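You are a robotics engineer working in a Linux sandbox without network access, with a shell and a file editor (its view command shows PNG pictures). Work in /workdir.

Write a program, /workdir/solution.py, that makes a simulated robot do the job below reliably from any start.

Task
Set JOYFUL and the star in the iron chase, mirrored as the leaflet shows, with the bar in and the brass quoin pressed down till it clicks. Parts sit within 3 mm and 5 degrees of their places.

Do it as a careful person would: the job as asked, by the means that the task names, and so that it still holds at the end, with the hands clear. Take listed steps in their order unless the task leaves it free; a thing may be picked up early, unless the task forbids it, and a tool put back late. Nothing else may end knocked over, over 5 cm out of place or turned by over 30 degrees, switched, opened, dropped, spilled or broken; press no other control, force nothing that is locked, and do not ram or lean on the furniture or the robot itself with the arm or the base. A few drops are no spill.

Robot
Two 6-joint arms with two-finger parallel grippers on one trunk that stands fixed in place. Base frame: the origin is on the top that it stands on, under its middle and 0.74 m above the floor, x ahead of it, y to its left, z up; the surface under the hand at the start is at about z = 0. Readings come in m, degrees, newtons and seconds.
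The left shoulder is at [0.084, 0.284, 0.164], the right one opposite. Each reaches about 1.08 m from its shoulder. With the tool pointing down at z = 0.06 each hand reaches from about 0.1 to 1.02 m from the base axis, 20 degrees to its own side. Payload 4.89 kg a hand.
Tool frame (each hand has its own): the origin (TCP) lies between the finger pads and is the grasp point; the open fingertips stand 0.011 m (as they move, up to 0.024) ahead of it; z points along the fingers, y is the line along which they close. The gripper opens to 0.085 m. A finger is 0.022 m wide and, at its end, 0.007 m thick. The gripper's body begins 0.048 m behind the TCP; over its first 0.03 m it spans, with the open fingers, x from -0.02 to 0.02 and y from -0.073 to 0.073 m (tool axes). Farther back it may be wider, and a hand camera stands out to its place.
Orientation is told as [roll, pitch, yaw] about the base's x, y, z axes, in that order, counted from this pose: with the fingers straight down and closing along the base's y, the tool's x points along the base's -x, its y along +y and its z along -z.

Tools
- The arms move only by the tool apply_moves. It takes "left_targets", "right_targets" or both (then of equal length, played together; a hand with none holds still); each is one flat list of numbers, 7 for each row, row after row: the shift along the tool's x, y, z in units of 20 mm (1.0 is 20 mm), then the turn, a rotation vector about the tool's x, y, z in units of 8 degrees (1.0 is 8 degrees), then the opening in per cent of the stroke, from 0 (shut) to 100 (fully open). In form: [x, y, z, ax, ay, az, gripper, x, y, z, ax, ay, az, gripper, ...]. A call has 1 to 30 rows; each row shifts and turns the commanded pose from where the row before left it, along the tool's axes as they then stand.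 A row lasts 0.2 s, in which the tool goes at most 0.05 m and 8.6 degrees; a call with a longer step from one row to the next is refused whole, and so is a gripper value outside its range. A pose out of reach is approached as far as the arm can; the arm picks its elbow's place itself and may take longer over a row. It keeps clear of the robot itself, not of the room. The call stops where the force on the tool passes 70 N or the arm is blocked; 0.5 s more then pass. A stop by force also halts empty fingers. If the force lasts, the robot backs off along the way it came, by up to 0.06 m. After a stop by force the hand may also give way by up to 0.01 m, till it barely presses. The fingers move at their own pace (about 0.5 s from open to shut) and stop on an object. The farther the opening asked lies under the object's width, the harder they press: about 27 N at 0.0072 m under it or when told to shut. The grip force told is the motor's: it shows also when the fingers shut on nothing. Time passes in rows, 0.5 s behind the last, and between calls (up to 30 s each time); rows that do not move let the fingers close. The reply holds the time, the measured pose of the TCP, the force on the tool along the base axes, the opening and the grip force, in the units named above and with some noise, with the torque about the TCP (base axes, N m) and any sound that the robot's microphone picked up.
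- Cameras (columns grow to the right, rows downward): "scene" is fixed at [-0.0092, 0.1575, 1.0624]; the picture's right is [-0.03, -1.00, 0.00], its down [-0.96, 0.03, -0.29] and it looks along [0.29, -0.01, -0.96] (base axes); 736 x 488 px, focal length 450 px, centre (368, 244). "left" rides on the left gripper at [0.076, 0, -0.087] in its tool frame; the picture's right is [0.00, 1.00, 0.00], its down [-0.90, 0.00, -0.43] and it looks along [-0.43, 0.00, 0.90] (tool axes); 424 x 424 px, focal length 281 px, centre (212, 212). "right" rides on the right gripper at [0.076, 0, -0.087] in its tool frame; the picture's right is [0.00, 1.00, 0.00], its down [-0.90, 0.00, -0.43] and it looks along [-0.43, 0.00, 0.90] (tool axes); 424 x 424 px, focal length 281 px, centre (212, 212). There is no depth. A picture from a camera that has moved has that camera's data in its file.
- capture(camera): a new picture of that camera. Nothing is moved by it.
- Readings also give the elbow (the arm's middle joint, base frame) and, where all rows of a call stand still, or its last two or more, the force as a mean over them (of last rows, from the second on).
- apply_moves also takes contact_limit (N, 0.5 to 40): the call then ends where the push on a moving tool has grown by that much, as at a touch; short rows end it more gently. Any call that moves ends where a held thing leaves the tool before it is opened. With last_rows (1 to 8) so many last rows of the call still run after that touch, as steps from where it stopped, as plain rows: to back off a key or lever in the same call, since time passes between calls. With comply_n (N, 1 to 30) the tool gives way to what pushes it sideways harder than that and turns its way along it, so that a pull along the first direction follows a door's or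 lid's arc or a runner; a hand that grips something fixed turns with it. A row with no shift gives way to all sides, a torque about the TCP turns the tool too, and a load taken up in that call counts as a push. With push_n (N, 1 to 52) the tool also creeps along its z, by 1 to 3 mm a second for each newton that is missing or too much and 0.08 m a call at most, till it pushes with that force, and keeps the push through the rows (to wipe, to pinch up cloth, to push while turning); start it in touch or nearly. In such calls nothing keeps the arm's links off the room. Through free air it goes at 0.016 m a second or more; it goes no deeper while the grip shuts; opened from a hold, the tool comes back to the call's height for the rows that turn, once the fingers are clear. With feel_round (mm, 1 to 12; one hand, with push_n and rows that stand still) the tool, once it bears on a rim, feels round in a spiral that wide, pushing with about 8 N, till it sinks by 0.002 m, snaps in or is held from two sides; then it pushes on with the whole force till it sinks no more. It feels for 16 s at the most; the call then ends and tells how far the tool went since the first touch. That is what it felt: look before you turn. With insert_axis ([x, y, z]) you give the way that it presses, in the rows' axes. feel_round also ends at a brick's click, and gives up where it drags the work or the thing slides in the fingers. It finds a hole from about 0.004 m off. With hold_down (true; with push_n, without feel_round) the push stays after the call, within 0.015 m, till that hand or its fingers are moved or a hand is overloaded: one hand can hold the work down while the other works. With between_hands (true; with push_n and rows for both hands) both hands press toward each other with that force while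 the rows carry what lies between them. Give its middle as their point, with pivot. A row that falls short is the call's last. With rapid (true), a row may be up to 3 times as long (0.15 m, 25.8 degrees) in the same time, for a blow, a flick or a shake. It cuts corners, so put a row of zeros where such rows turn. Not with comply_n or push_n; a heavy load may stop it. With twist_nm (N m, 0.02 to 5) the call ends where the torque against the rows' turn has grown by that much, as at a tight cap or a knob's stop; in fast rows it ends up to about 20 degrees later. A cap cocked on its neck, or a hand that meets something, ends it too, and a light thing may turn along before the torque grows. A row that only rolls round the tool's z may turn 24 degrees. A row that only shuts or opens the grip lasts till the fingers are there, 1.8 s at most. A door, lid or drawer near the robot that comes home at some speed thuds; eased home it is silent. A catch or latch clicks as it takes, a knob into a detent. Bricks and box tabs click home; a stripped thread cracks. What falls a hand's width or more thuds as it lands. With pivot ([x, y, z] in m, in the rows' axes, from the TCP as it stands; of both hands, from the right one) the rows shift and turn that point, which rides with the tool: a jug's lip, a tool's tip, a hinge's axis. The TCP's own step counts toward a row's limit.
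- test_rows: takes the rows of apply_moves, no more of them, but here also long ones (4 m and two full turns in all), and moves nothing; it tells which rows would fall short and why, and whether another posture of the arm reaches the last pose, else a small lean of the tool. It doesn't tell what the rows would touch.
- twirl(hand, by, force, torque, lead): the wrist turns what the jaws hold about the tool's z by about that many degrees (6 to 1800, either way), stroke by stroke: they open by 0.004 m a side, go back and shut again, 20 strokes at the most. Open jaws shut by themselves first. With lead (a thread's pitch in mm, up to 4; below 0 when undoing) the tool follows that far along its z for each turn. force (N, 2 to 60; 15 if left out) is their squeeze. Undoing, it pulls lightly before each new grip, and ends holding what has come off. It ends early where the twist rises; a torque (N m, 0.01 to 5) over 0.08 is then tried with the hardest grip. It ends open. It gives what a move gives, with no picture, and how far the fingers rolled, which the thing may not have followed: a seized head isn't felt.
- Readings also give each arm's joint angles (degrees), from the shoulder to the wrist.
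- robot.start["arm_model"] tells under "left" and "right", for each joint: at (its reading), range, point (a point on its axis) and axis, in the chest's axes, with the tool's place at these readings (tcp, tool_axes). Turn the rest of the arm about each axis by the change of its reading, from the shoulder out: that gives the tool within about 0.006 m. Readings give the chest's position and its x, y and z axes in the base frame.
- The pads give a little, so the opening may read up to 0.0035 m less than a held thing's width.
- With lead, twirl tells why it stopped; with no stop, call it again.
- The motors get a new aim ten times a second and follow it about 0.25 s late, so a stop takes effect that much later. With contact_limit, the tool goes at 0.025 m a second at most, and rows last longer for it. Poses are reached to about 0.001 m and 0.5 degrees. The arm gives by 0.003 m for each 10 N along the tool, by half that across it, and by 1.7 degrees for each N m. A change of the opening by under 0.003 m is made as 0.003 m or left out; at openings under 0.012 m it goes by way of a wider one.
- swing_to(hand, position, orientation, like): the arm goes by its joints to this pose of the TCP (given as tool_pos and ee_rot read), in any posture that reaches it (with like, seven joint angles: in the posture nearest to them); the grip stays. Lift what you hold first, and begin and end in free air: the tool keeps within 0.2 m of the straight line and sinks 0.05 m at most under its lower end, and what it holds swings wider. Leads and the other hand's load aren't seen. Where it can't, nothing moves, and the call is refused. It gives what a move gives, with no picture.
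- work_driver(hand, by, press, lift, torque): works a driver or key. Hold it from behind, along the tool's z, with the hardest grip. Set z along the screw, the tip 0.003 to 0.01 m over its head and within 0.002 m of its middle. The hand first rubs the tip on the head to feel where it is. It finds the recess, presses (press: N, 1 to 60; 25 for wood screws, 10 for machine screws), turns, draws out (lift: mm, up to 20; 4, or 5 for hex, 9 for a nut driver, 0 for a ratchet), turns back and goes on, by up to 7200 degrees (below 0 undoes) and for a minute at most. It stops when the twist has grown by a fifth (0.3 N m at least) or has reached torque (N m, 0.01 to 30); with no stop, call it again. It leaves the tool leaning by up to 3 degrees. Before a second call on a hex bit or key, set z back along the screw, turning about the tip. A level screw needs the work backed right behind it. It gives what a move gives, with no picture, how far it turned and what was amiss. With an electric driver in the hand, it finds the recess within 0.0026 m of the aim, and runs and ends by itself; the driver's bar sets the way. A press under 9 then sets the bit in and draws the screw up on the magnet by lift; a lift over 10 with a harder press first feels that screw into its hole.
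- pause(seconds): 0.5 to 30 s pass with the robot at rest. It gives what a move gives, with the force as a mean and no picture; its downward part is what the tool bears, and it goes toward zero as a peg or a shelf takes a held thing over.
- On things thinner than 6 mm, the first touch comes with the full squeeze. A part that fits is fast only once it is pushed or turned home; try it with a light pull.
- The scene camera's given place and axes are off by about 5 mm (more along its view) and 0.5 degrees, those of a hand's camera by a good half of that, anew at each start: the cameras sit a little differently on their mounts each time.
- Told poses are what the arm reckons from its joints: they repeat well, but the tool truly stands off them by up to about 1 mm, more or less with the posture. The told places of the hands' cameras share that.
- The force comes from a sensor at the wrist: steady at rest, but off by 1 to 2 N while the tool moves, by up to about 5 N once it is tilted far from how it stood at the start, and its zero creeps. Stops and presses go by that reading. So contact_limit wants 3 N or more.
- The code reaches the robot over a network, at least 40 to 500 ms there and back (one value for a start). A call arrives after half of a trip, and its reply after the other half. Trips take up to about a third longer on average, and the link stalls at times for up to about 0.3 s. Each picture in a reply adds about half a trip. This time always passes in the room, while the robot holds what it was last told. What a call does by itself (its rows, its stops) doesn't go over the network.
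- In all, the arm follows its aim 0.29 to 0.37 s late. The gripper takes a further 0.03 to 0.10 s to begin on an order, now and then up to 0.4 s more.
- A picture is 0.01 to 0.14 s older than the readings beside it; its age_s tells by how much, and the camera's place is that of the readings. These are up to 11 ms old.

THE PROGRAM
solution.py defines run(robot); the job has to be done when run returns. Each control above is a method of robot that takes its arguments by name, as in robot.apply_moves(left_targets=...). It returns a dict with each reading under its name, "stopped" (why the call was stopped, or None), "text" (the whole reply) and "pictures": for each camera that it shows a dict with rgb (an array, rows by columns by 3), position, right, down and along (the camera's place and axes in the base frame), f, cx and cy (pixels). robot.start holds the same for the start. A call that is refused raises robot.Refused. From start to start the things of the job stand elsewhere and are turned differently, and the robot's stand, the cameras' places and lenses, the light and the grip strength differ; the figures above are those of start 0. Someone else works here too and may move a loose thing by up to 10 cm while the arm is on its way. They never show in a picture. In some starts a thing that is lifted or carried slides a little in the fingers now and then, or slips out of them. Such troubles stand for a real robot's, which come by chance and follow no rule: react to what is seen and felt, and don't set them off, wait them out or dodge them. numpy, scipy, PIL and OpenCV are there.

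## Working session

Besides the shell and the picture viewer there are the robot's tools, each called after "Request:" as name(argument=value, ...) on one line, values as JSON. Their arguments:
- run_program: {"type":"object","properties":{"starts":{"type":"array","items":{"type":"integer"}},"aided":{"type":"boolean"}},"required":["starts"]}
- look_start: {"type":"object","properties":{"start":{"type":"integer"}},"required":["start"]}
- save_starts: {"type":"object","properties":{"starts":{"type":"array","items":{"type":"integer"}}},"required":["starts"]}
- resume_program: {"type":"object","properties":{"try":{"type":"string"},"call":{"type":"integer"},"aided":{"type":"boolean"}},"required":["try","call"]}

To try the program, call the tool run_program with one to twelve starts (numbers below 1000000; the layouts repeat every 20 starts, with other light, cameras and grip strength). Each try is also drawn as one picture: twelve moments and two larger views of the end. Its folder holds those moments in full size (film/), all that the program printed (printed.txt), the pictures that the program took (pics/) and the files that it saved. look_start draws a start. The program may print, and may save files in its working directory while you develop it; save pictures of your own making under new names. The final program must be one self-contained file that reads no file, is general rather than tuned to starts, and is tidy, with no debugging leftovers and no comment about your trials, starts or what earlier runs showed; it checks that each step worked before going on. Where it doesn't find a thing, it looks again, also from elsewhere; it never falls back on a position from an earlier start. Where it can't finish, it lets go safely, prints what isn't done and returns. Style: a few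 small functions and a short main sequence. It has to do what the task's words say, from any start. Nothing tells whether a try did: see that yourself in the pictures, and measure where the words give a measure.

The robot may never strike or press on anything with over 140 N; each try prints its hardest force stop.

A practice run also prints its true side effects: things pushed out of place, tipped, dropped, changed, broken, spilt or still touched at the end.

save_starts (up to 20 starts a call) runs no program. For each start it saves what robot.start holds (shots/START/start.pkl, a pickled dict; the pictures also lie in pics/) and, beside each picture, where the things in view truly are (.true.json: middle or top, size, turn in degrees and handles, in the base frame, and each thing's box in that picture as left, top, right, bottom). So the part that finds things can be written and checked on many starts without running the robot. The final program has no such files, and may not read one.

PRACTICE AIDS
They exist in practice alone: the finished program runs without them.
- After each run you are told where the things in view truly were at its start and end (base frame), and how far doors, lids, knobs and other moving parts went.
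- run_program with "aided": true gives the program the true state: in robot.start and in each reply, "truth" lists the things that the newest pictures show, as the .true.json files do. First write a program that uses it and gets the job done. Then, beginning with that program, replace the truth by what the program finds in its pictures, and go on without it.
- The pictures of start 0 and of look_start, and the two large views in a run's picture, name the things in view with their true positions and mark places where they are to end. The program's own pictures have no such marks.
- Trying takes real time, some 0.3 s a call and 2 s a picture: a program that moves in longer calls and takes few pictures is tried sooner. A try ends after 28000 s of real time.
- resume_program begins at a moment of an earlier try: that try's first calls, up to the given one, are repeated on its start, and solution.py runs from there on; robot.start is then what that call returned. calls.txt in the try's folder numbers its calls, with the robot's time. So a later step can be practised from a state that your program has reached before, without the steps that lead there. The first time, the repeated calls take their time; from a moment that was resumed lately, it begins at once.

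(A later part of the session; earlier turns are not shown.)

```bash
cd /workdir/dev; cat p3_track.py; cat t12.py y2.py final.py
```

```text
# ---------------------------------------------------------------- measuring in pictures

MAT_RED, MAT_BLUE = -0.33, -0.16
# How far, in pixels, an edge is looked for in each round of a fit from a rough guess.
WIDE_SEARCH = (6, 4, 3, 2, 1.5)
# How far along the bar its ends are looked for.
SLIDES = np.arange(-60, 61.)


def camera_pose(picture):
    axes = np.array([picture['right'], picture['down'], picture['along']]).T
    return pose(np.array(picture['position']) * 1000,
                Rotation.from_matrix(axes).as_rotvec(degrees=True))


def sample(image, pixels):
    flat = np.clip(pixels.reshape(-1, pixels.shape[-2], 2), -9, 9999).astype(np.float32)
    values = cv2.remap(image, flat, None, cv2.INTER_LINEAR, borderMode=cv2.BORDER_REPLICATE)
    return values.reshape(pixels.shape[:-1] + image.shape[2:])


class View:
    """A picture with the place of its camera, and the hand that it was taken from.

    Red and blue are told as logarithms of their ratio to green, freed of the camera's colour cast.
    """

    def __init__(self, picture, camera, hand=None):
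        self.rgb = np.asarray(picture['rgb'], np.float32)
        self.light = (self.rgb / 255) ** 2.2
        self.tone = np.log(cv2.GaussianBlur(self.rgb, (0, 0), 0.6) + 8)
        self.red, self.blue = (self.tone[..., i] - self.tone[..., 1] for i in (0, 2))
        mat = (self.red < -0.13) & (self.blue < -0.02) & (self.tone[..., 1] > 3.9)
        if mat.mean() > 0.02:
            self.red -= np.median(self.red[mat]) - MAT_RED
            self.blue -= np.median(self.blue[mat]) - MAT_BLUE
        self.focal, self.centre = picture['f'], np.array([picture['cx'], picture['cy']]) - 0.5
        self.pose, self.hand = camera, hand

    @property
    def eye(self):
        return self.pose[:3, 3]

    def project(self, points):
        local = (points - self.eye) @ self.pose[:3, :3]
        return local[..., :2] / np.maximum(local[..., 2:], 1) * self.focal + self.centre

    def onto(self, pixels, height):
        """Where the lines of sight through these pixels meet the level at this height."""
        flat = (np.asarray(pixels, float) - self.centre) / self.focal
        rays = rotate(self.pose, np.concatenate([flat, np.ones_like(flat[..., :1])], -1))
        drop = np.minimum(rays[..., 2:], -0.05)
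        return self.eye + rays * (np.asarray(height)[..., None] - self.eye[2]) / drop

    def frames(self, pixels, margin=4):
        return ((pixels > margin) & (pixels < np.array(self.rgb.shape[1::-1]) - margin)).all(-1)

    def shows(self, points, things):
        """Which points lie in the picture and behind none of the things."""
        seen = self.frames(self.project(points))
        for thing in things:
            inverse = np.linalg.inv(thing.pose)
            eye, local = place(inverse, self.eye), place(inverse, points)
            for box in thing.boxes:
                seen &= ~box_blocks(eye, local, box)
        return seen

    def cover(self, things, grow=0):
        """Mask of the pixels that the things' boxes take up."""
        mask = np.zeros(self.red.shape, np.uint8)
        for thing in things:
            for box in thing.boxes:
                points = place(thing.pose, box_skin(box, np.ptp(box, axis=0).max() / 3))
                points = points[(points - self.eye) @ self.pose[:3, 2] > 15]
                if len(points):
                    hull = cv2.convexHull(np.int32(self.project(points) + 0.5))
                    cv2.fillConvexPoly(mask, hull, 1)
        return cv2.dilate(mask, np.ones((2 * grow + 1,) * 2)) > 0

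    def edges_of(self, thing, frame):
        """Points, pixels and normals of a thing's edges, and which of them stand out clearly."""
        points = place(frame, thing.edges[:, 0])
        along, first, second = (rotate(frame, thing.edges[:, i]) for i in (1, 2, 3))
        sight = unit(self.eye - points)
        facing = np.array([np.sum(sight * first, -1), np.sum(sight * second, -1)])
        clear = np.where(thing.edges[:, 4].any(1), (facing[0] > 0) & (facing[1] > 0.3),
                         (facing.max(0) > 0.12) & (np.abs(facing - 0.05) > 0.07).all(0))
        pixels = self.project(points)
        normals = unit(self.project(points + along * 0.1) - pixels)[..., ::-1] * (1, -1)
        return points, pixels, normals, clear


def match_edges(view, thing, radius, hiding):
    """Looks across each visible edge sample for the picture's edge.

    Gives the points, their normals in the picture, how far off the edge was found, and a weight.
    """
    points, pixels, normals, clear = view.edges_of(thing, thing.pose)
    others = [other for other in hiding if other is not thing]
    if thing.name != 'hand':
        clear &= view.shows(points, [thing] if len(thing.boxes) > 1 else [])
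        for side in (-1, 1):
            clear &= view.shows(points + side * rotate(view.pose, normals @ np.eye(2, 3)), others)
    if not clear.any():
        return points[clear], normals[clear], np.zeros(0), np.zeros(0)
    points, pixels, normals = points[clear], pixels[clear], normals[clear]
    brighter = view.project(points + rotate(thing.pose, thing.edges[clear, 4])) - pixels
    sign = np.sign(np.sum(brighter * normals, 1))
    steps = np.arange(-radius - 2.5, radius + 2.6, 0.5)
    across = pixels[:, None] + steps[:, None] * normals[:, None]
    tangents = normals[:, None, ::-1] * (1, -1)
    profile = np.mean([sample(view.light, across + t * tangents) for t in np.arange(-1.5, 2)], 0)
    slope = cv2.filter2D(profile, -1, np.array([[-0.1, -0.4, -0.5, 0, 0.5, 0.4, 0.1]]))
    strength = np.linalg.norm(slope, axis=2) * (slope[..., 1] * sign[:, None] >= 0)
    middle = strength[:, 4:-4]
    peaks = middle * ((middle >= strength[:, 3:-5]) & (middle > strength[:, 5:-3]))
    best = (peaks * np.exp(-0.5 * (steps[4:-4] / radius) ** 2)).argmax(1) + 4
    rows = np.arange(len(best))
    before, peak, after = (strength[rows, best + i] for i in (-1, 0, 1))
    offsets = steps[best] + 0.25 * (before - after) / np.minimum(before - 2 * peak + after, -1e-9)
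    contrast = peaks[rows, best - 4] / (np.linalg.norm(profile[rows, best], axis=1) + 0.03)
    return points, normals, offsets, np.clip((contrast - 0.08) / 0.4, 0, 1)


def steps_along(view, points, things):
    """How sharply the picture changes at each point of a line, and its pixels between two points.

    The change is below 0 where the picture is smooth, and 0 where the line is hidden.
    """
    seen = np.convolve(view.shows(points, things), np.ones(5), 'same') == 5
    pixels = view.project(points)
    way = np.gradient(pixels, axis=0)
    scale = np.linalg.norm(way, axis=1)
    reach = unit(way) * np.maximum(1.2, 0.7 * scale)[:, None]
    change = sample(view.tone, pixels + reach) - sample(view.tone, pixels - reach)
    return seen * (0.7 - 1 / (1 + np.linalg.norm(change, axis=1) / 0.25)), scale


def slid_to_ends(views, part, hiding):
    """The pose of a part. That of the bar is slid along it if its ends show well off their places.

    The long edges fit wherever the bar lies along its length. An end shows as a step in the
    picture, with none between it and the middle.
    """
    if part.name != 'bar':
        return part.pose
    along, signs = np.arange(-155, 156.), -0.006 * np.abs(SLIDES)
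    others = [other for other in hiding if other is not part]
    for view in views:
        eye = place(np.linalg.inv(part.pose), view.eye) * (1, 0, 1)
        points = place(part.pose, eye / np.abs(eye / part.half).max() + along[:, None] * Y)
        steps, scale = steps_along(view, points, [view.hand] + others)
        for side in (-1, 1):
            beyond = side * (along - SLIDES[:, None]) - part.half[1]
            inner = (beyond * scale < -4) & (side * along > 20)
            signs += (beyond == 0) @ steps
            signs -= inner @ (np.maximum(steps, 0) * np.minimum(scale, 2) / 3)
    slide = SLIDES[signs.argmax()]
    return part.pose @ pose(slide * (abs(slide) > 2) * Y)


def leverage(view, points, normals, frame, axes):
    """How far edges move in the picture for each mm and degree that the frame is nudged."""
    local = (points - view.eye) @ view.pose[:3, :3]
    depth = local[:, 2:]
    pull = np.c_[normals, -np.sum(normals * local[:, :2], 1) / depth[:, 0]] * view.focal / depth
    pull = rotate(view.pose, pull)
    return np.c_[pull @ axes, np.radians(np.cross(points - frame[:3, 3], pull) @ axes)]


def robust_step(levers, offsets, weights, so_far, spread, radius):
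    """The nudge that best explains the offsets, given how far off the start is likely to be."""
    stiffness, step = (0.6 / np.asarray(spread, float)) ** 2, np.zeros(len(spread))
    for scale in (1, 0.7, 0.5, 0.35, 0.25, 0.25):
        trust = weights / (1 + ((offsets - levers @ step) / (scale * radius)) ** 2) ** 1.5
        step = np.linalg.solve(levers.T @ (levers * trust[:, None]) + np.diag(stiffness),
                               levers.T @ (trust * offsets) - stiffness * so_far)
    return step


def track(thing, views, spread, hiding=(), axes=BASE_AXES, radii=(4, 3, 2, 1.5, 1.5), riders=()):
    """Refines a thing's pose by its edges and by those of the things that ride along with it.

    Gives the share of the edges that fit, and their number.
    """
    start, moved = thing.pose, np.zeros(6)
    for radius in radii:
        rows = []
        for view, each in product(views, [thing, *riders]):
            in_front = [view.hand, *hiding]
            points, normals, offsets, weights = match_edges(view, each, radius, in_front)
            rows.append(np.c_[leverage(view, points, normals, thing.pose, axes), offsets, weights])
        rows = np.concatenate(rows)
        moved += robust_step(rows[:, :6], rows[:, 6], rows[:, 7], moved, spread, radius)
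        before, thing.pose = thing.pose, nudged(start, moved, axes)
        for rider in riders:
            rider.pose = thing.pose @ between(before, rider.pose)
    fits = np.minimum(3 * rows[:, 7], 1) * np.exp(-(rows[:, 6] / 0.9) ** 2)
    return fits.sum() / max(len(fits), 1), len(fits)


def fit_mount(views, chase, told):
    """Where a hand's camera truly sits, from views of the chase and of the open fingers."""
    start, moved = chase.pose, np.zeros(12)
    for radius in (24, 18, 12, 9, 6, 5, 5, 4, 3, 2, 1.5, 1.5):
        rows = []
        for view in views:
            for thing, weight in ((chase, 0.06), (view.hand, radius < 6)):
                points, normals, offsets, weights = match_edges(view, thing, radius, [view.hand])
                of_chase = leverage(view, points, normals, chase.pose, BASE_AXES) * (thing is chase)
                of_camera = -leverage(view, points, normals, view.pose, view.pose[:3, :3])
                rows.append(np.c_[of_chase, of_camera, offsets, weights * weight, weights])
        rows = np.concatenate(rows)
        moved += robust_step(rows[:, :12], rows[:, 12], rows[:, 13], moved,
                             (6, 6, 1, 0.05, 0.05, 2, 3, 3, 5, 0.3, 0.3, 0.3), radius)
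        chase.pose, mount = nudged(start, moved[:6]), told @ pose(moved[6:9], moved[9:])
        for view in views:
            view.pose = view.hand.pose @ mount
    fits = np.abs(rows[rows[:, 14] > 0.5, 12]) < 1.2
    return mount, fits.sum() / max(len(fits), 80 * len(views))


def squared(hold):
    """A part's pose in the tool's frame once the pads have centred it and turned it flat."""
    face = hold[:3, np.abs(hold[1, :3]).argmax()]
    face = face * np.sign(face[1])
    return nudged(hold, np.r_[-hold[1, 3] * Y, turn_onto(face, Y)])


def fit_in_hand(view, part, hiding):
    """Refines the pose of a held part, which may have slid between the pads. Gives the fit.

    The bar fits fairly well after any slide, most of all with its ends out of sight. So for it all
    guesses are tried, and those that show few edges rank lower.
    """
    start, axes, is_bar = part.pose, view.hand.pose[:3, :3], part.name == 'bar'
    fit, count = track(part, [view], (1, 0.05, 0.1, 0.02, 0.1, 0.05), hiding, axes)
    fits = [(fit * (count > 15) + 0.06, count, part.pose)]
    guesses, spread = product((0, -4, 4), (0, 4), (0, -12, 12)), (2, 0.05, 1, 0.02, 3, 0.05)
    if is_bar:
        guesses, spread = product([0], [0], range(-12, 13, 4)), (2, 0.1, 0.7, 0.02, 3, 0.15)
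    for x, z, turn in sorted(guesses, key=np.count_nonzero):
        part.pose = nudged(start, (x, 0, z, 0, turn, 0), axes)
        part.pose = slid_to_ends([view], part, hiding)
        fit, count = track(part, [view], spread, hiding, axes, WIDE_SEARCH)
        slid = np.linalg.norm(between(start, part.pose)[:3, 3] / part.size)
        fits.append((fit * (count > 15) - 0.4 * slid, count, part.pose))
        if not is_bar and max(fit for fit, _, _ in fits) > 0.65:
            break
    note('   fits', np.array([f for f, _, _ in fits]), 'free', between(view.hand.pose, fits[1][2])[:3, 3] - between(view.hand.pose, start)[:3, 3])
    fit, _, part.pose = max(fits, key=lambda item: item[0] * min(1, item[1] / 54) ** is_bar)
    return fit
from rec import *
import glob
# re-runs confirm on all recorded pick looks
SC={}
L.note=lambda *a:SC.__setitem__(a[1],float(a[2])) if a[0]=='found' else None
stat={}
for d in sorted(sum([glob.glob('/workdir/runs/'+a+'/record.pkl') for a in sys.argv[1:]],[])):
    R=pickle.load(open(d,'rb'))
    for i,r in enumerate(R):
        if r['tag']!='pick':continue
        s=rscene(r);v=rview(r)
        if not s.lying():continue
        p=min(s.lying(),key=lambda p:np.linalg.norm(p.pose[:3,3]-(r['tool']@pose(70*Z))[:3,3]));start=p.pose
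        ok=s.confirm([v],p)
        turn=ok and np.linalg.norm(turn_of(between(start,p.pose@alike(p))),axis=1).min()
        if not ok or turn>30 or SC[p.name]<.65: print(d.split('/')[-2],i,p.name,'rolls',rolls_needed(p,start),'->',ok and (rolls_needed(p,p.pose),SC[p.name],round(turn)))
        if ok: stat.setdefault(p.name,[]).append(SC[p.name])
for k,v in stat.items():print(k,len(v),np.percentile(v,[0,10,50]))
from rec import *
import importlib.util
spec=importlib.util.spec_from_file_location('old','/workdir/tmp/solution_035.py');old=importlib.util.module_from_spec(spec);spec.loader.exec_module(old)
L.note=lambda *a:None
stat={}
for d in sorted(sum([glob.glob('/workdir/runs/'+a+'/record.pkl') for a in sys.argv[1:]],[])):
    R=pickle.load(open(d,'rb'))
    for i,r in enumerate(R):
        if r['tag'] not in('inspect','look_down') or r['poses']['chase'] is None:continue
        s=rscene(r);v=rview(r)
        if r['tag']=='inspect':
            ps=[p for p in s.loose() if p.pose is not None]
            if not ps: continue
            p=min(ps,key=lambda p:np.linalg.norm(p.pose[:3,3]-(r['tool']@pose(70*Z))[:3,3]))
            s.follow_chase([v]);ok=s.check_seat([v],p)
            if not ok: print(d.split('/')[-2],i,p.name,'not seated');continue
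            ps=[p]
        else: ps=s.seated()
        for p in ps:
            a,b=old.likeness([v],p),likeness([v],p,s.hiding())
            stat.setdefault((r['tag'],p.name),[]).append((a,b))
            if b<a-.25 and r['tag']=='inspect': print(d.split('/')[-2],i,r['tag'],p.name,'%.2f %.2f'%(a,b))
for k,v in stat.items():
    v=np.array(v);print(k,len(v),np.percentile(v[:,0],[0,10,50]),np.percentile(v[:,1],[0,10,50]),'worse',(v[:,1]<v[:,0]-.2).sum(),'better',(v[:,1]>v[:,0]+.2).sum())
import glob,re,ast
src=''.join(open(f).read() for f in sorted(glob.glob('/workdir/dev/p[1-9]_*.py')))
src=src.replace('def note(*args):\n    pass\n\n\n','')
src=''.join(l for l in src.splitlines(True) if not re.match(r'\s*(if heard: )?note\(',l))
assert 'note(' not in src
ast.parse(src)
open('/workdir/tmp/final.py','w').write(src)
for i,l in enumerate(src.splitlines(),1):
    if len(l)>100: print(i,len(l),l)
print(len(src.splitlines()))
```

```bash
cd /workdir/dev; cat p7_work.py p8_main.py
```

```text
# ---------------------------------------------------------------- the work

# Points across the table that are looked at in turn while the board is not in sight.
SCAN_POINTS = np.array([(300, 0, 0), (300, -250, 0), (300, 250, 0)])
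# Where the tool stands over the chase, with yaw and pitch, while its camera is measured.
MOUNT_VIEWS = [((0, 45, 90), -90, 0), ((40, -20, 70), 0, 20), ((0, 45, 90), 0, 0),
               ((0, -45, 90), 90, 0), ((10, 0, 110), 45, 10), ((10, 0, 110), -45, 10)]


def note(*args):
    pass


class Worker:
    """Both arms at work on a scene. One of them moves while the other is parked."""

    def __init__(self, robot):
        self.robot, self.scene = robot, Scene()
        self.planner = Planner(self.scene)
        self.arms = [Arm(robot, side) for side in ('right', 'left')]
        self.held, self.hold, self.views, self.surveys = None, None, [], 0
        self.closed_up, self.locked, self.checked = set(), False, False

    @property
    def arm(self):
        return self.arms[0]

    # ------------------------------------------------------------ moving

    def try_travel(self, goal):
        """Goes to a pose if there is a free way within reach."""
        gap = self.arm.gap if self.held else self.arm.opening
        ways = self.planner.ways(self.arm, self.arm.aim, goal, gap, self.held, self.hold)
        way = next(filter(self.arm.reaches, islice(ways, 4)), None)
        if way is None:
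            note('no way', self.arm.side, goal[:3, 3])
            return False
        if not self.arm.play(way + [goal] * 2):
            why = self.arm.reply['stopped'] or 'it fell short'
            raise Trouble(f'the {self.arm.side} arm did not get there: {why}')
        return True

    def travel(self, goal):
        if not self.try_travel(goal):
            raise Trouble(f'the {self.arm.side} arm finds no free way')

    def use(self, arm):
        """Makes an arm the working one, once the other is parked."""
        if arm is not self.arm:
            self.travel(self.arm.parking)
            self.arms.reverse()

    # ------------------------------------------------------------ looking

    def look_down(self, point):
        """A view from high over this point of the table, or None where the arm cannot get there."""
        for back, height in ((0, 385), (40, 370), (90, 340)):
            tool = pointing((0, 0, 0), 0, 25)
            tool = shifted(tool, np.add(point, (-back, 0, height)) - (tool @ self.arm.mount)[:3, 3])
            if self.planner.room(self.arm, tool, [OPEN]) > 3 and self.try_travel(tool):
                return self.arm.look()
        return None

    def find_workplace(self):
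        """Raises both arms and finds board, leaflet and chase, scanning the table if need be."""
        scene, scan = self.scene, cycle(SCAN_POINTS)
        for arm in self.arms:
            if not (arm.move(raised(arm.aim, 400)) and arm.move(arm.parking)):
                raise Trouble(f'the {arm.side} arm cannot be raised')
        picture = self.robot.capture(camera='scene')['pictures']['scene']
        middle = mat_middle(View(picture, camera_pose(picture)))
        for arm, ahead in product(self.arms[:], (110, 100, 110, 80, 130, 60)):
            self.use(arm)
            view = self.look_down((next(scan) if middle is None else middle) + ahead * X)
            if view:
                if scene.find_board(view) and scene.find_leaflet(view) and scene.find_chase(view):
                    return
                middle = mat_middle(view)
        raise Trouble('board, leaflet and chase are not all to be seen')

    def measure_camera(self, arm):
        """Finds how the camera sits on a hand, by looking at the chase from several sides."""
        self.use(arm)
        chase, views = self.scene.chase, []
        for at, yaw, pitch in MOUNT_VIEWS:
            if len(views) < 4 and self.try_travel(pointing(chase.pose[:3, 3] + at, yaw, pitch)):
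                views.append(arm.look())
        mount, quality = fit_mount(views, chase, arm.mount) if len(views) > 2 else (None, 0)
        note('mount', arm.side, quality, chase.pose[:3, 3], heading(chase.pose))
        if quality < 0.82:
            self.scene.chase.pose = None
            raise Trouble(f'the {arm.side} camera could not be measured')
        arm.mount, arm.measured = mount, True
        chase.pose[2, 3] = BOARD[2] + PLATE

    def survey(self):
        """Looks over the whole board from above, with the other arm too if need be."""
        scene, views, self.views = self.scene, self.views, []
        scene.forget_loose()
        for arm in self.arms[:]:
            self.use(arm)
            arm.grip(OPEN)
            self.surveys += 1
            ahead = (110, 60, 10)[self.surveys % 3 - 1]
            points = scene.board.pose[:3, 3] + [(ahead, y * arm.outward, 0) for y in (170, 0, -170)]
            fresh = [view for view in map(self.look_down, points) if view]
            fresh.sort(key=lambda view: abs(view.eye[1] - scene.board.pose[1, 3]))
            if fresh:
                scene.review(fresh, views)
                if not scene.is_stale():
                    return
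            views = fresh + views
        raise Trouble('not all that is needed next is to be seen')

    def measure(self, chase=True):
        """Measures in one picture how the part sits in the fingers, and where the chase is."""
        view, part, scene = self.arm.look(), self.held, self.scene
        part.pose = self.held_pose()
        if chase and not scene.follow_chase([view]):
            raise Trouble('the chase is not where it was')
        fit = fit_in_hand(view, part, scene.hiding())
        note('in hand', part.name, 'fit %.2f' % fit, 'moved', (between(self.arm.tool, part.pose) - self.hold)[:3, 3], turn_of(between(self.arm.tool, part.pose) @ np.linalg.inv(self.hold)))
        if fit < 0.4:
            raise Trouble(f'{part.name} cannot be made out in the fingers')
        self.hold = between(self.arm.tool, part.pose)

    # ------------------------------------------------------------ handling

    def held_pose(self):
        """Where the held part is, provided that it is still between the fingers."""
        if self.arm.gap < breadth(self.held, self.hold) - 6:
            raise Trouble(f'{self.held.name} has slipped out of the fingers')
        return self.arm.tool @ self.hold

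    def tool_for(self, frame):
        return frame @ np.linalg.inv(self.hold)

    def plan(self, part, goals, loose=False):
        """The best transfer of a part to one of the goals that an arm really can make, or None."""
        for arm in self.arms[:]:
            for transfer in islice(self.planner.transfers(arm, part, goals, loose), 4):
                self.use(arm)
                hold, width, _ = transfer.grasp
                tool, end = (frame @ np.linalg.inv(hold) for frame in (part.pose, transfer.goal))
                ways_there = self.planner.ways(arm, arm.aim, backed(tool, APPROACH),
                                               transfer.opening)
                ways_over = self.planner.ways(arm, shifted(tool, HOVER * Z),
                                              shifted(end, HOVER * Z), width, part, hold)
                there = next(ways_there, None)
                over = there and next(ways_over, None)
                if over and arm.reaches(there + [tool] * 3 + over + [end]):
                    return transfer
                note('plan rejected', arm.side, tool[:3, 3], there is None, over is None)
        return None

    def pick(self, part, transfer):
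        """Lifts a part, unless a look from near by shows that the grip has to be planned anew."""
        arm, (hold, width, _) = self.arm, transfer.grasp
        arm.grip(transfer.opening)
        self.travel(backed(part.pose @ np.linalg.inv(hold), APPROACH))
        self.views = [arm.look()]
        before = part.pose
        if not self.scene.confirm(self.views, part):
            raise Trouble(f'{part.name} does not lie where it was seen')
        if part.seat is not None or differ(before, part.pose, 6, 8):
            return False
        self.views, tool = [], part.pose @ np.linalg.inv(hold)
        self.closed_up.discard(part.name)
        note('pick', part.name, 'rolls', rolls_needed(part, part.pose), arm.side, 'hold', hold[:3, 3], 'lean %.0f' % angle(tool[:3, 2], -Z), 'open %.0f' % transfer.opening, 'moved', (part.pose - before)[:3, 3], turn_of(between(before, part.pose)))
        if not (arm.move(backed(tool, 22), 8, 1) and arm.steer(tool, 3, contact_limit=6)):
            raise Trouble(f'the fingers touched something beside {part.name}')
        arm.grip(0)
        note('gap', arm.gap, width)
        self.held, self.hold = part, squared(between(arm.tool, part.pose))
        if not breadth(part, self.hold) - 4 < arm.gap < width + 1.5:
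            self.let_go(transfer.opening)
            raise Trouble(f'the fingers did not close on {part.name}')
        if not arm.move(shifted(arm.aim, HOVER * Z), 8):
            raise Trouble(f'{part.name} did not come up')
        return True

    def let_go(self, opening):
        """Opens the fingers and draws them back."""
        self.held.pose, self.held, self.hold = self.arm.tool @ self.hold, None, None
        self.arm.grip(opening)
        self.arm.move(backed(self.arm.aim, APPROACH), 8, 2)

    def lay(self, part, goal):
        """Puts the held part down on a free spot."""
        self.travel(self.tool_for(shifted(goal, HOVER * Z)))
        self.measure(chase=False)
        self.arm.steer(self.tool_for(shifted(goal, 5 * Z)), contact_limit=5)
        self.arm.steer(self.tool_for(shifted(goal, -1.5 * Z)), 1, contact_limit=4)
        self.let_go(self.arm.gap + 12)
        part.pose = goal

    def entry(self, target, height, wanted, beside=0):
        """The pose at a height over a target in the chase that leaves the held part most room.

        Room beyond the wanted counts no more; that to other parts counts as larger by `beside`.
        """
        part, scene = self.held, self.scene
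        fingers = place(np.linalg.inv(self.hold), hand_skin(round(self.arm.gap))[0])
        points = place(shifted(target, height * Z), np.r_[part.skin, fingers])
        points = place(scene.chase.pose, points[points[:, 2] < BODY + 4])
        others = scene.seated()

        def badness(shift):
            at = points + rotate(scene.chase.pose, shift)
            room = np.minimum(distance_to([scene.chase], at), distance_to(others, at) + beside)
            return np.log(np.mean(np.exp(-3 * np.minimum(room, wanted)))) + 0.02 * shift @ shift

        best, grid = np.zeros(3), np.array(list(product(range(-2, 3), range(-2, 3), [0])))
        for step in (1.5, 0.5, 0.15):
            best = min(best + step * grid, key=badness)
        return shifted(target, best + height * Z)

    def in_chase(self):
        """Pose of the held part in the frame of the chase."""
        return between(self.scene.chase.pose, self.held_pose())

    def steer_part(self, frame, step=2, **options):
        """Brings the held part to a pose in the chase. Tells whether nothing was in its way."""
        before = self.arm.force[2]
        free = self.arm.steer(self.tool_for(self.scene.chase.pose @ frame), step, **options)
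        note('  steer', frame[:3, 3], 'err', (self.in_chase() - frame)[:3, 3], turn_of(between(frame, self.in_chase())), 'F', self.arm.force)
        return free and self.arm.force[2] - before < 4

    def align(self, frame, within):
        """Brings the foot of the held part over a pose, by tilting where a whole mm is too much."""
        self.steer_part(frame)
        foot = -self.held.half[2] * Z
        for _ in range(5):
            miss = place(self.in_chase(), foot) - place(frame, foot)
            if (np.abs(miss[:2]) <= within).all():
                break
            miss = rotate(self.scene.chase.pose, miss * (np.abs(miss) > (*within, 99)))
            whole = np.round(miss) * (np.abs(miss) > 0.6)
            tilt = np.cross(Z, np.sign(miss) * (np.abs(miss) > 0.2)) / 2 * (not whole.any())
            self.arm.move(nudged(self.arm.aim, np.r_[-whole, tilt]), rest=1)
            note('  align', place(self.in_chase(), foot) - place(frame, foot), whole, tilt, 'F', self.arm.force)

    def sink(self, height, step=1.5):
        """Lowers the held part straight to a height in the chase, unless it meets something."""
        before, drop = self.arm.force[2], self.in_chase()[2, 3] - height
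        self.arm.move(shifted(self.arm.aim, -drop * Z), step, 1, contact_limit=6)
        note('  sink', '%.1f' % height, self.in_chase()[:3, 3], 'F', self.arm.force)
        return self.in_chase()[2, 3] < height + 1.5 and self.arm.force[2] - before < 6

    def enter(self, target):
        """Lowers the held part by sight, first beside the other parts, then within the walls."""
        name, floor = self.held.name, target[2, 3]
        within = {'quoin': (0.6, 0.3), 'bar': (0.7, 0.45)}.get(name, (0.7, 0.7))
        self.measure()
        self.align(shifted(self.entry(target, 14, 3.5), (HOVER - 5 - 14) * Z), (1, 1))
        if not self.sink(floor + 16, 2):
            return False
        for aside in (0 * X, 0.6 * Y, -0.6 * Y, 0.7 * X, -0.7 * X, 1.2 * Y, -1.2 * Y):
            self.measure()
            entry = self.entry(target, 4, 2, beside=name in TYPE)
            self.align(shifted(entry, aside + 10 * Z), within)
            if self.sink(floor + 6, 1) and self.sink(floor + 3):
                return True
        return False

    def insert(self, target):
        """Takes the held part to its place in the chase and lets it go there."""
        part, arm = self.held, self.arm
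        self.travel(self.tool_for(self.scene.chase.pose @ shifted(target, HOVER * Z)))
        if not (self.enter(target) or self.enter(target)):
            raise Trouble(f'{part.name} does not go into its place')
        if part.name in TYPE:
            self.steer_part(shifted(target, 2.5 * Z), 1)
        self.sink(target[2, 3] - 0.5, 0.8)
        if self.in_chase()[2, 3] > target[2, 3] + 4:
            raise Trouble(f'{part.name} does not go down to the floor')
        self.let_go(arm.gap + (6 if part.name == 'bar' else 10))
        if part.name != 'bar':
            return self.inspect(part)
        part.pose = self.scene.chase.pose @ place_in_chase(part)
        self.close_up(part)

    def inspect(self, part):
        """Checks by a look that a part which was just let go sits in its place."""
        views = [self.arm.look()]
        if not (self.scene.follow_chase(views) and self.scene.check_seat(views, part)):
            self.views = views
            raise Trouble(f'{part.name} does not sit in its place')

    def advance(self, part):
        """Moves a part into the chase, or else to where it can be gripped better."""
        way_in = overhang(part, between(self.scene.chase.pose, part.pose))
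        if way_in and self.planner.setbacks % 3 < 2:
            self.drag(part, rotate(self.scene.chase.pose, way_in * Y))
        if rolls_needed(part, part.pose) == 0:
            turns = [turn for turn in alike(part) if (part.pose @ turn)[2, 2] > 0]
            part.pose = part.pose @ turns[0]
            targets = [release_in_chase(part) @ turn for turn in alike(part) if turn[2, 2] > 0]
            transfer = self.plan(part, [self.scene.chase.pose @ target for target in targets])
            if transfer:
                target = between(self.scene.chase.pose, transfer.goal)
                return self.pick(part, transfer) and self.insert(target)
        return self.shift(part)

    def shift(self, part):
        """Moves a part to a free spot, and if it can be done rolls it nearer to face up."""
        rolls = rolls_needed(part, part.pose)
        for left, loose in [(rolls - 1, False), (rolls, False), (rolls, True)][rolls == 0:]:
            if loose and self.planner.setbacks % 3 < 2:
                self.drag(part, self.planner.slide(part))
            goals = [goal for goal in self.planner.rests(part, left)
                     if left < rolls or np.linalg.norm((goal - part.pose)[:3, 3]) > 25]
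            transfer = self.plan(part, goals, loose)
            if transfer:
                self.planner.setbacks += 0.5 * (left == rolls)
                return self.pick(part, transfer) and self.lay(part, transfer.goal)
        raise Trouble(f'there is no way to grip {part.name}')

    def drag(self, part, step):
        """Slides a part by a step with shut fingers on its top, if it can be done."""
        top = (*part.pose[:2, 3], place(part.pose, part.skin)[:, 2].max() + tip_ahead(0) + 2)
        tools = [pointing(top, heading(self.scene.chase.pose) + yaw) for yaw in (90, -90, 0, 180)]
        tool = None if step is None else self.stand_over(tools, 0)
        note('drag', part.name, step, tool is not None)
        if tool is None:
            return
        self.arm.steer(tool, 3, contact_limit=6)
        self.arm.push(5)
        for _ in range(6):
            if not self.arm.push(5, step / 6):
                break
        note('dragged', self.arm.tool[:3, 3] - tool[:3, 3], self.arm.force)
        raise Trouble(f'{part.name} had to be slid along')

    def stand_over(self, tools, gap):
        """Brings an empty hand over the first of these poses that has room. Gives that pose."""
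        for arm, tool in product(self.arms[:], tools):
            if self.planner.room(arm, tool, [gap]) > 0.5:
                self.use(arm)
                arm.grip(gap)
                if self.try_travel(backed(tool, HOVER)):
                    return tool
        return None

    def in_the_way(self, part):
        """The set parts that have to be pushed up to the far wall before this one has room."""
        *blocks, bar, quoin = self.scene.parts
        ahead = [bar] if part is quoin else []
        if part is bar:
            ahead = [block for block in blocks if (block.seat - place_in_chase(block))[0, 3] < -0.9]
        return [other for other in ahead if other.name not in self.closed_up]

    def close_up(self, part):
        """Squeezes a block, or bar and row, against the far wall."""
        scene, (x, y, _) = self.scene, place_in_chase(part)[:3, 3]
        near, far = x - part.half[0], INNER_X + WALL
        gap = far - near + 22
        frames = [pointing(((near + far) / 2, y + aside, 9.5 + tip_ahead(gap)), yaw)
                  for aside in (0, 8, -8, 50, -50, 65, -65) for yaw in (90, -90)
                  if abs(aside) < part.half[1]]
        tool = self.stand_over(scene.chase.pose @ frames, gap)
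        for other in scene.lying() if tool is None else ():
            if distance_to([other], place(scene.chase.pose, [(far + 10, y, 5)])) < 25:
                return self.shift(other)
        self.closed_up.add(part.name)
        if tool is None:
            raise Trouble(f'no hand can get to {part.name}')
        arm, frame = self.arm, between(scene.chase.pose, tool)
        if not scene.follow_chase([arm.look()]):
            raise Trouble('the chase is not where it was')
        arm.steer(backed(scene.chase.pose @ frame, 18))
        if not arm.steer(scene.chase.pose @ frame, 2, contact_limit=6):
            raise Trouble(f'the fingers do not get down beside {part.name}')
        for closer in (10, 17, 26):
            arm.grip(gap - closer)
        note('squeeze', part.name, arm.gap, arm.force, arm.reply[arm.side + '_grip_force'])
        squeezed = arm.gap
        arm.grip(gap - 10)
        arm.move(backed(arm.aim, APPROACH), 6, 2)
        if squeezed > far - near + 2.5:
            raise Trouble(f'{part.name} does not close up')
        part.seat = None
        self.inspect(part)
        if part.name == 'bar':
            self.feel_over(part)

    def feel_over(self, bar):
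        """Checks with shut fingers that the bar stands no higher than it does on the floor."""
        over = place_in_chase(bar)[:3, 3] + (-3, 0, bar.half[2] + tip_ahead(0) + 2)
        tool = self.stand_over(self.scene.chase.pose @ [pointing(over, 90), pointing(over, -90)], 0)
        if tool is not None:
            self.arm.steer(backed(tool, 12))
            before = self.arm.force[2]
            free = self.arm.steer(tool, 1.5, contact_limit=5) and self.arm.force[2] - before < 4
            note('feel', free, (self.arm.tool - tool)[:3, 3], self.arm.force[2] - before)
            self.arm.move(backed(self.arm.aim, APPROACH), 6)
            if not free:
                bar.seat = None
                raise Trouble('the bar does not lie on the floor')

    def press(self, quoin):
        """Presses on the quoin with shut fingers until it clicks."""
        top = place_in_chase(quoin)[:3, 3] + (0, 0, quoin.half[2] + tip_ahead(0))
        frames = [pointing(top + 5 * Z, yaw) for yaw in (0, 180, 90, -90)]
        tool = self.stand_over(self.scene.chase.pose @ frames, 0)
        if tool is None:
            raise Trouble('no hand can get to the quoin')
        arm = self.arm
        arm.steer(tool, 3, contact_limit=6)
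        for force in (20, 35, 50):
            if not arm.clicked and arm.tool[2, 3] < tool[2, 3] + 2:
                arm.push(force)
                note('press', force, arm.tool[2, 3] - tip_ahead(0), arm.force, arm.clicked, arm.reply['stopped'])
        arm.move(backed(arm.aim, APPROACH), 6)
        self.locked = any(arm.clicked for arm in self.arms)
        if not self.locked:
            quoin.seat = None
            raise Trouble('the quoin does not click')

    def recover(self):
        """Gets the hand empty and clear after a trouble, and forgets where the loose parts lie."""
        arm = self.arm
        arm.play([arm.aim])
        if self.held and arm.gap > 8:
            self.put_aside(self.held)
        self.held = self.hold = None
        self.closed_up.discard('bar')
        arm.move(raised(arm.aim, 120), 10)
        self.scene.forget_loose()

    def put_aside(self, part):
        """Puts the held part on a free spot, or where that fails on what is under it."""
        arm, rolls = self.arm, rolls_needed(part, self.arm.tool @ self.hold)
        arm.move(raised(arm.aim, 90), 8)
        goals = sorted(self.planner.rests(part, rolls), key=lambda goal: np.linalg.norm(
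            turn_of(between(arm.tool @ self.hold, goal))))
        for goal in goals[:9]:
            tool = self.tool_for(goal)
            if (self.planner.room(arm, tool, [arm.gap], part) > 0
                    and self.try_travel(shifted(tool, HOVER * Z))):
                break
        arm.move(shifted(arm.aim, -(arm.tool @ self.hold)[2, 3] * Z), 1.5, contact_limit=6)
        self.let_go(arm.gap + 10)

    def withdraw(self):
        """Leaves both hands open and clear of the work."""
        self.recover()
        self.arm.grip(OPEN)
        self.try_travel(self.arm.parking)

    def next_step(self):
        """Does what is due next."""
        scene, loose = self.scene, self.scene.loose()
        unmeasured = [arm for arm in self.arms if not arm.measured]
        strays = [part for part in scene.lying()[1:] if scene.on_chase(part)]
        if scene.chase.pose is None:
            self.find_workplace()
        elif unmeasured:
            self.measure_camera(unmeasured[-1])
        elif self.locked:
            self.checked = True
            self.survey()
        elif scene.is_stale():
            self.survey()
        elif not loose:
            self.press(scene.parts[-1])
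        elif strays:
            self.shift(strays[0])
        elif self.in_the_way(loose[0]):
            self.close_up(self.in_the_way(loose[0])[0])
        else:
            self.advance(loose[0])
        self.planner.setbacks *= len(scene.loose()) >= len(loose)


# ---------------------------------------------------------------- the main sequence

# The count of setbacks begins anew with each part that is set.
MOST_STEPS, MOST_SETBACKS = 150, 12


def attempt(step):
    """Tells whether a step went through."""
    try:
        step()
    except Exception as trouble:
        print(f'Setback: {trouble}.')
        note('TROUBLE', trouble, '' if isinstance(trouble, Trouble) else __import__('traceback').format_exc())
        return False
    return True


def run(robot):
    worker = Worker(robot)
    for _ in range(MOST_STEPS):
        if worker.checked or worker.planner.setbacks > MOST_SETBACKS:
            break
        if not attempt(worker.next_step):
            worker.planner.setbacks += 1
            attempt(worker.recover)
    attempt(worker.withdraw)
    undone = [f'{part.name} is not set' for part in worker.scene.loose()]
    undone += [] if worker.locked else ['the quoin is not pressed home']
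    print('Not done: ' + ', '.join(undone) if undone else 'Done: all is set and the quoin is home.')
```

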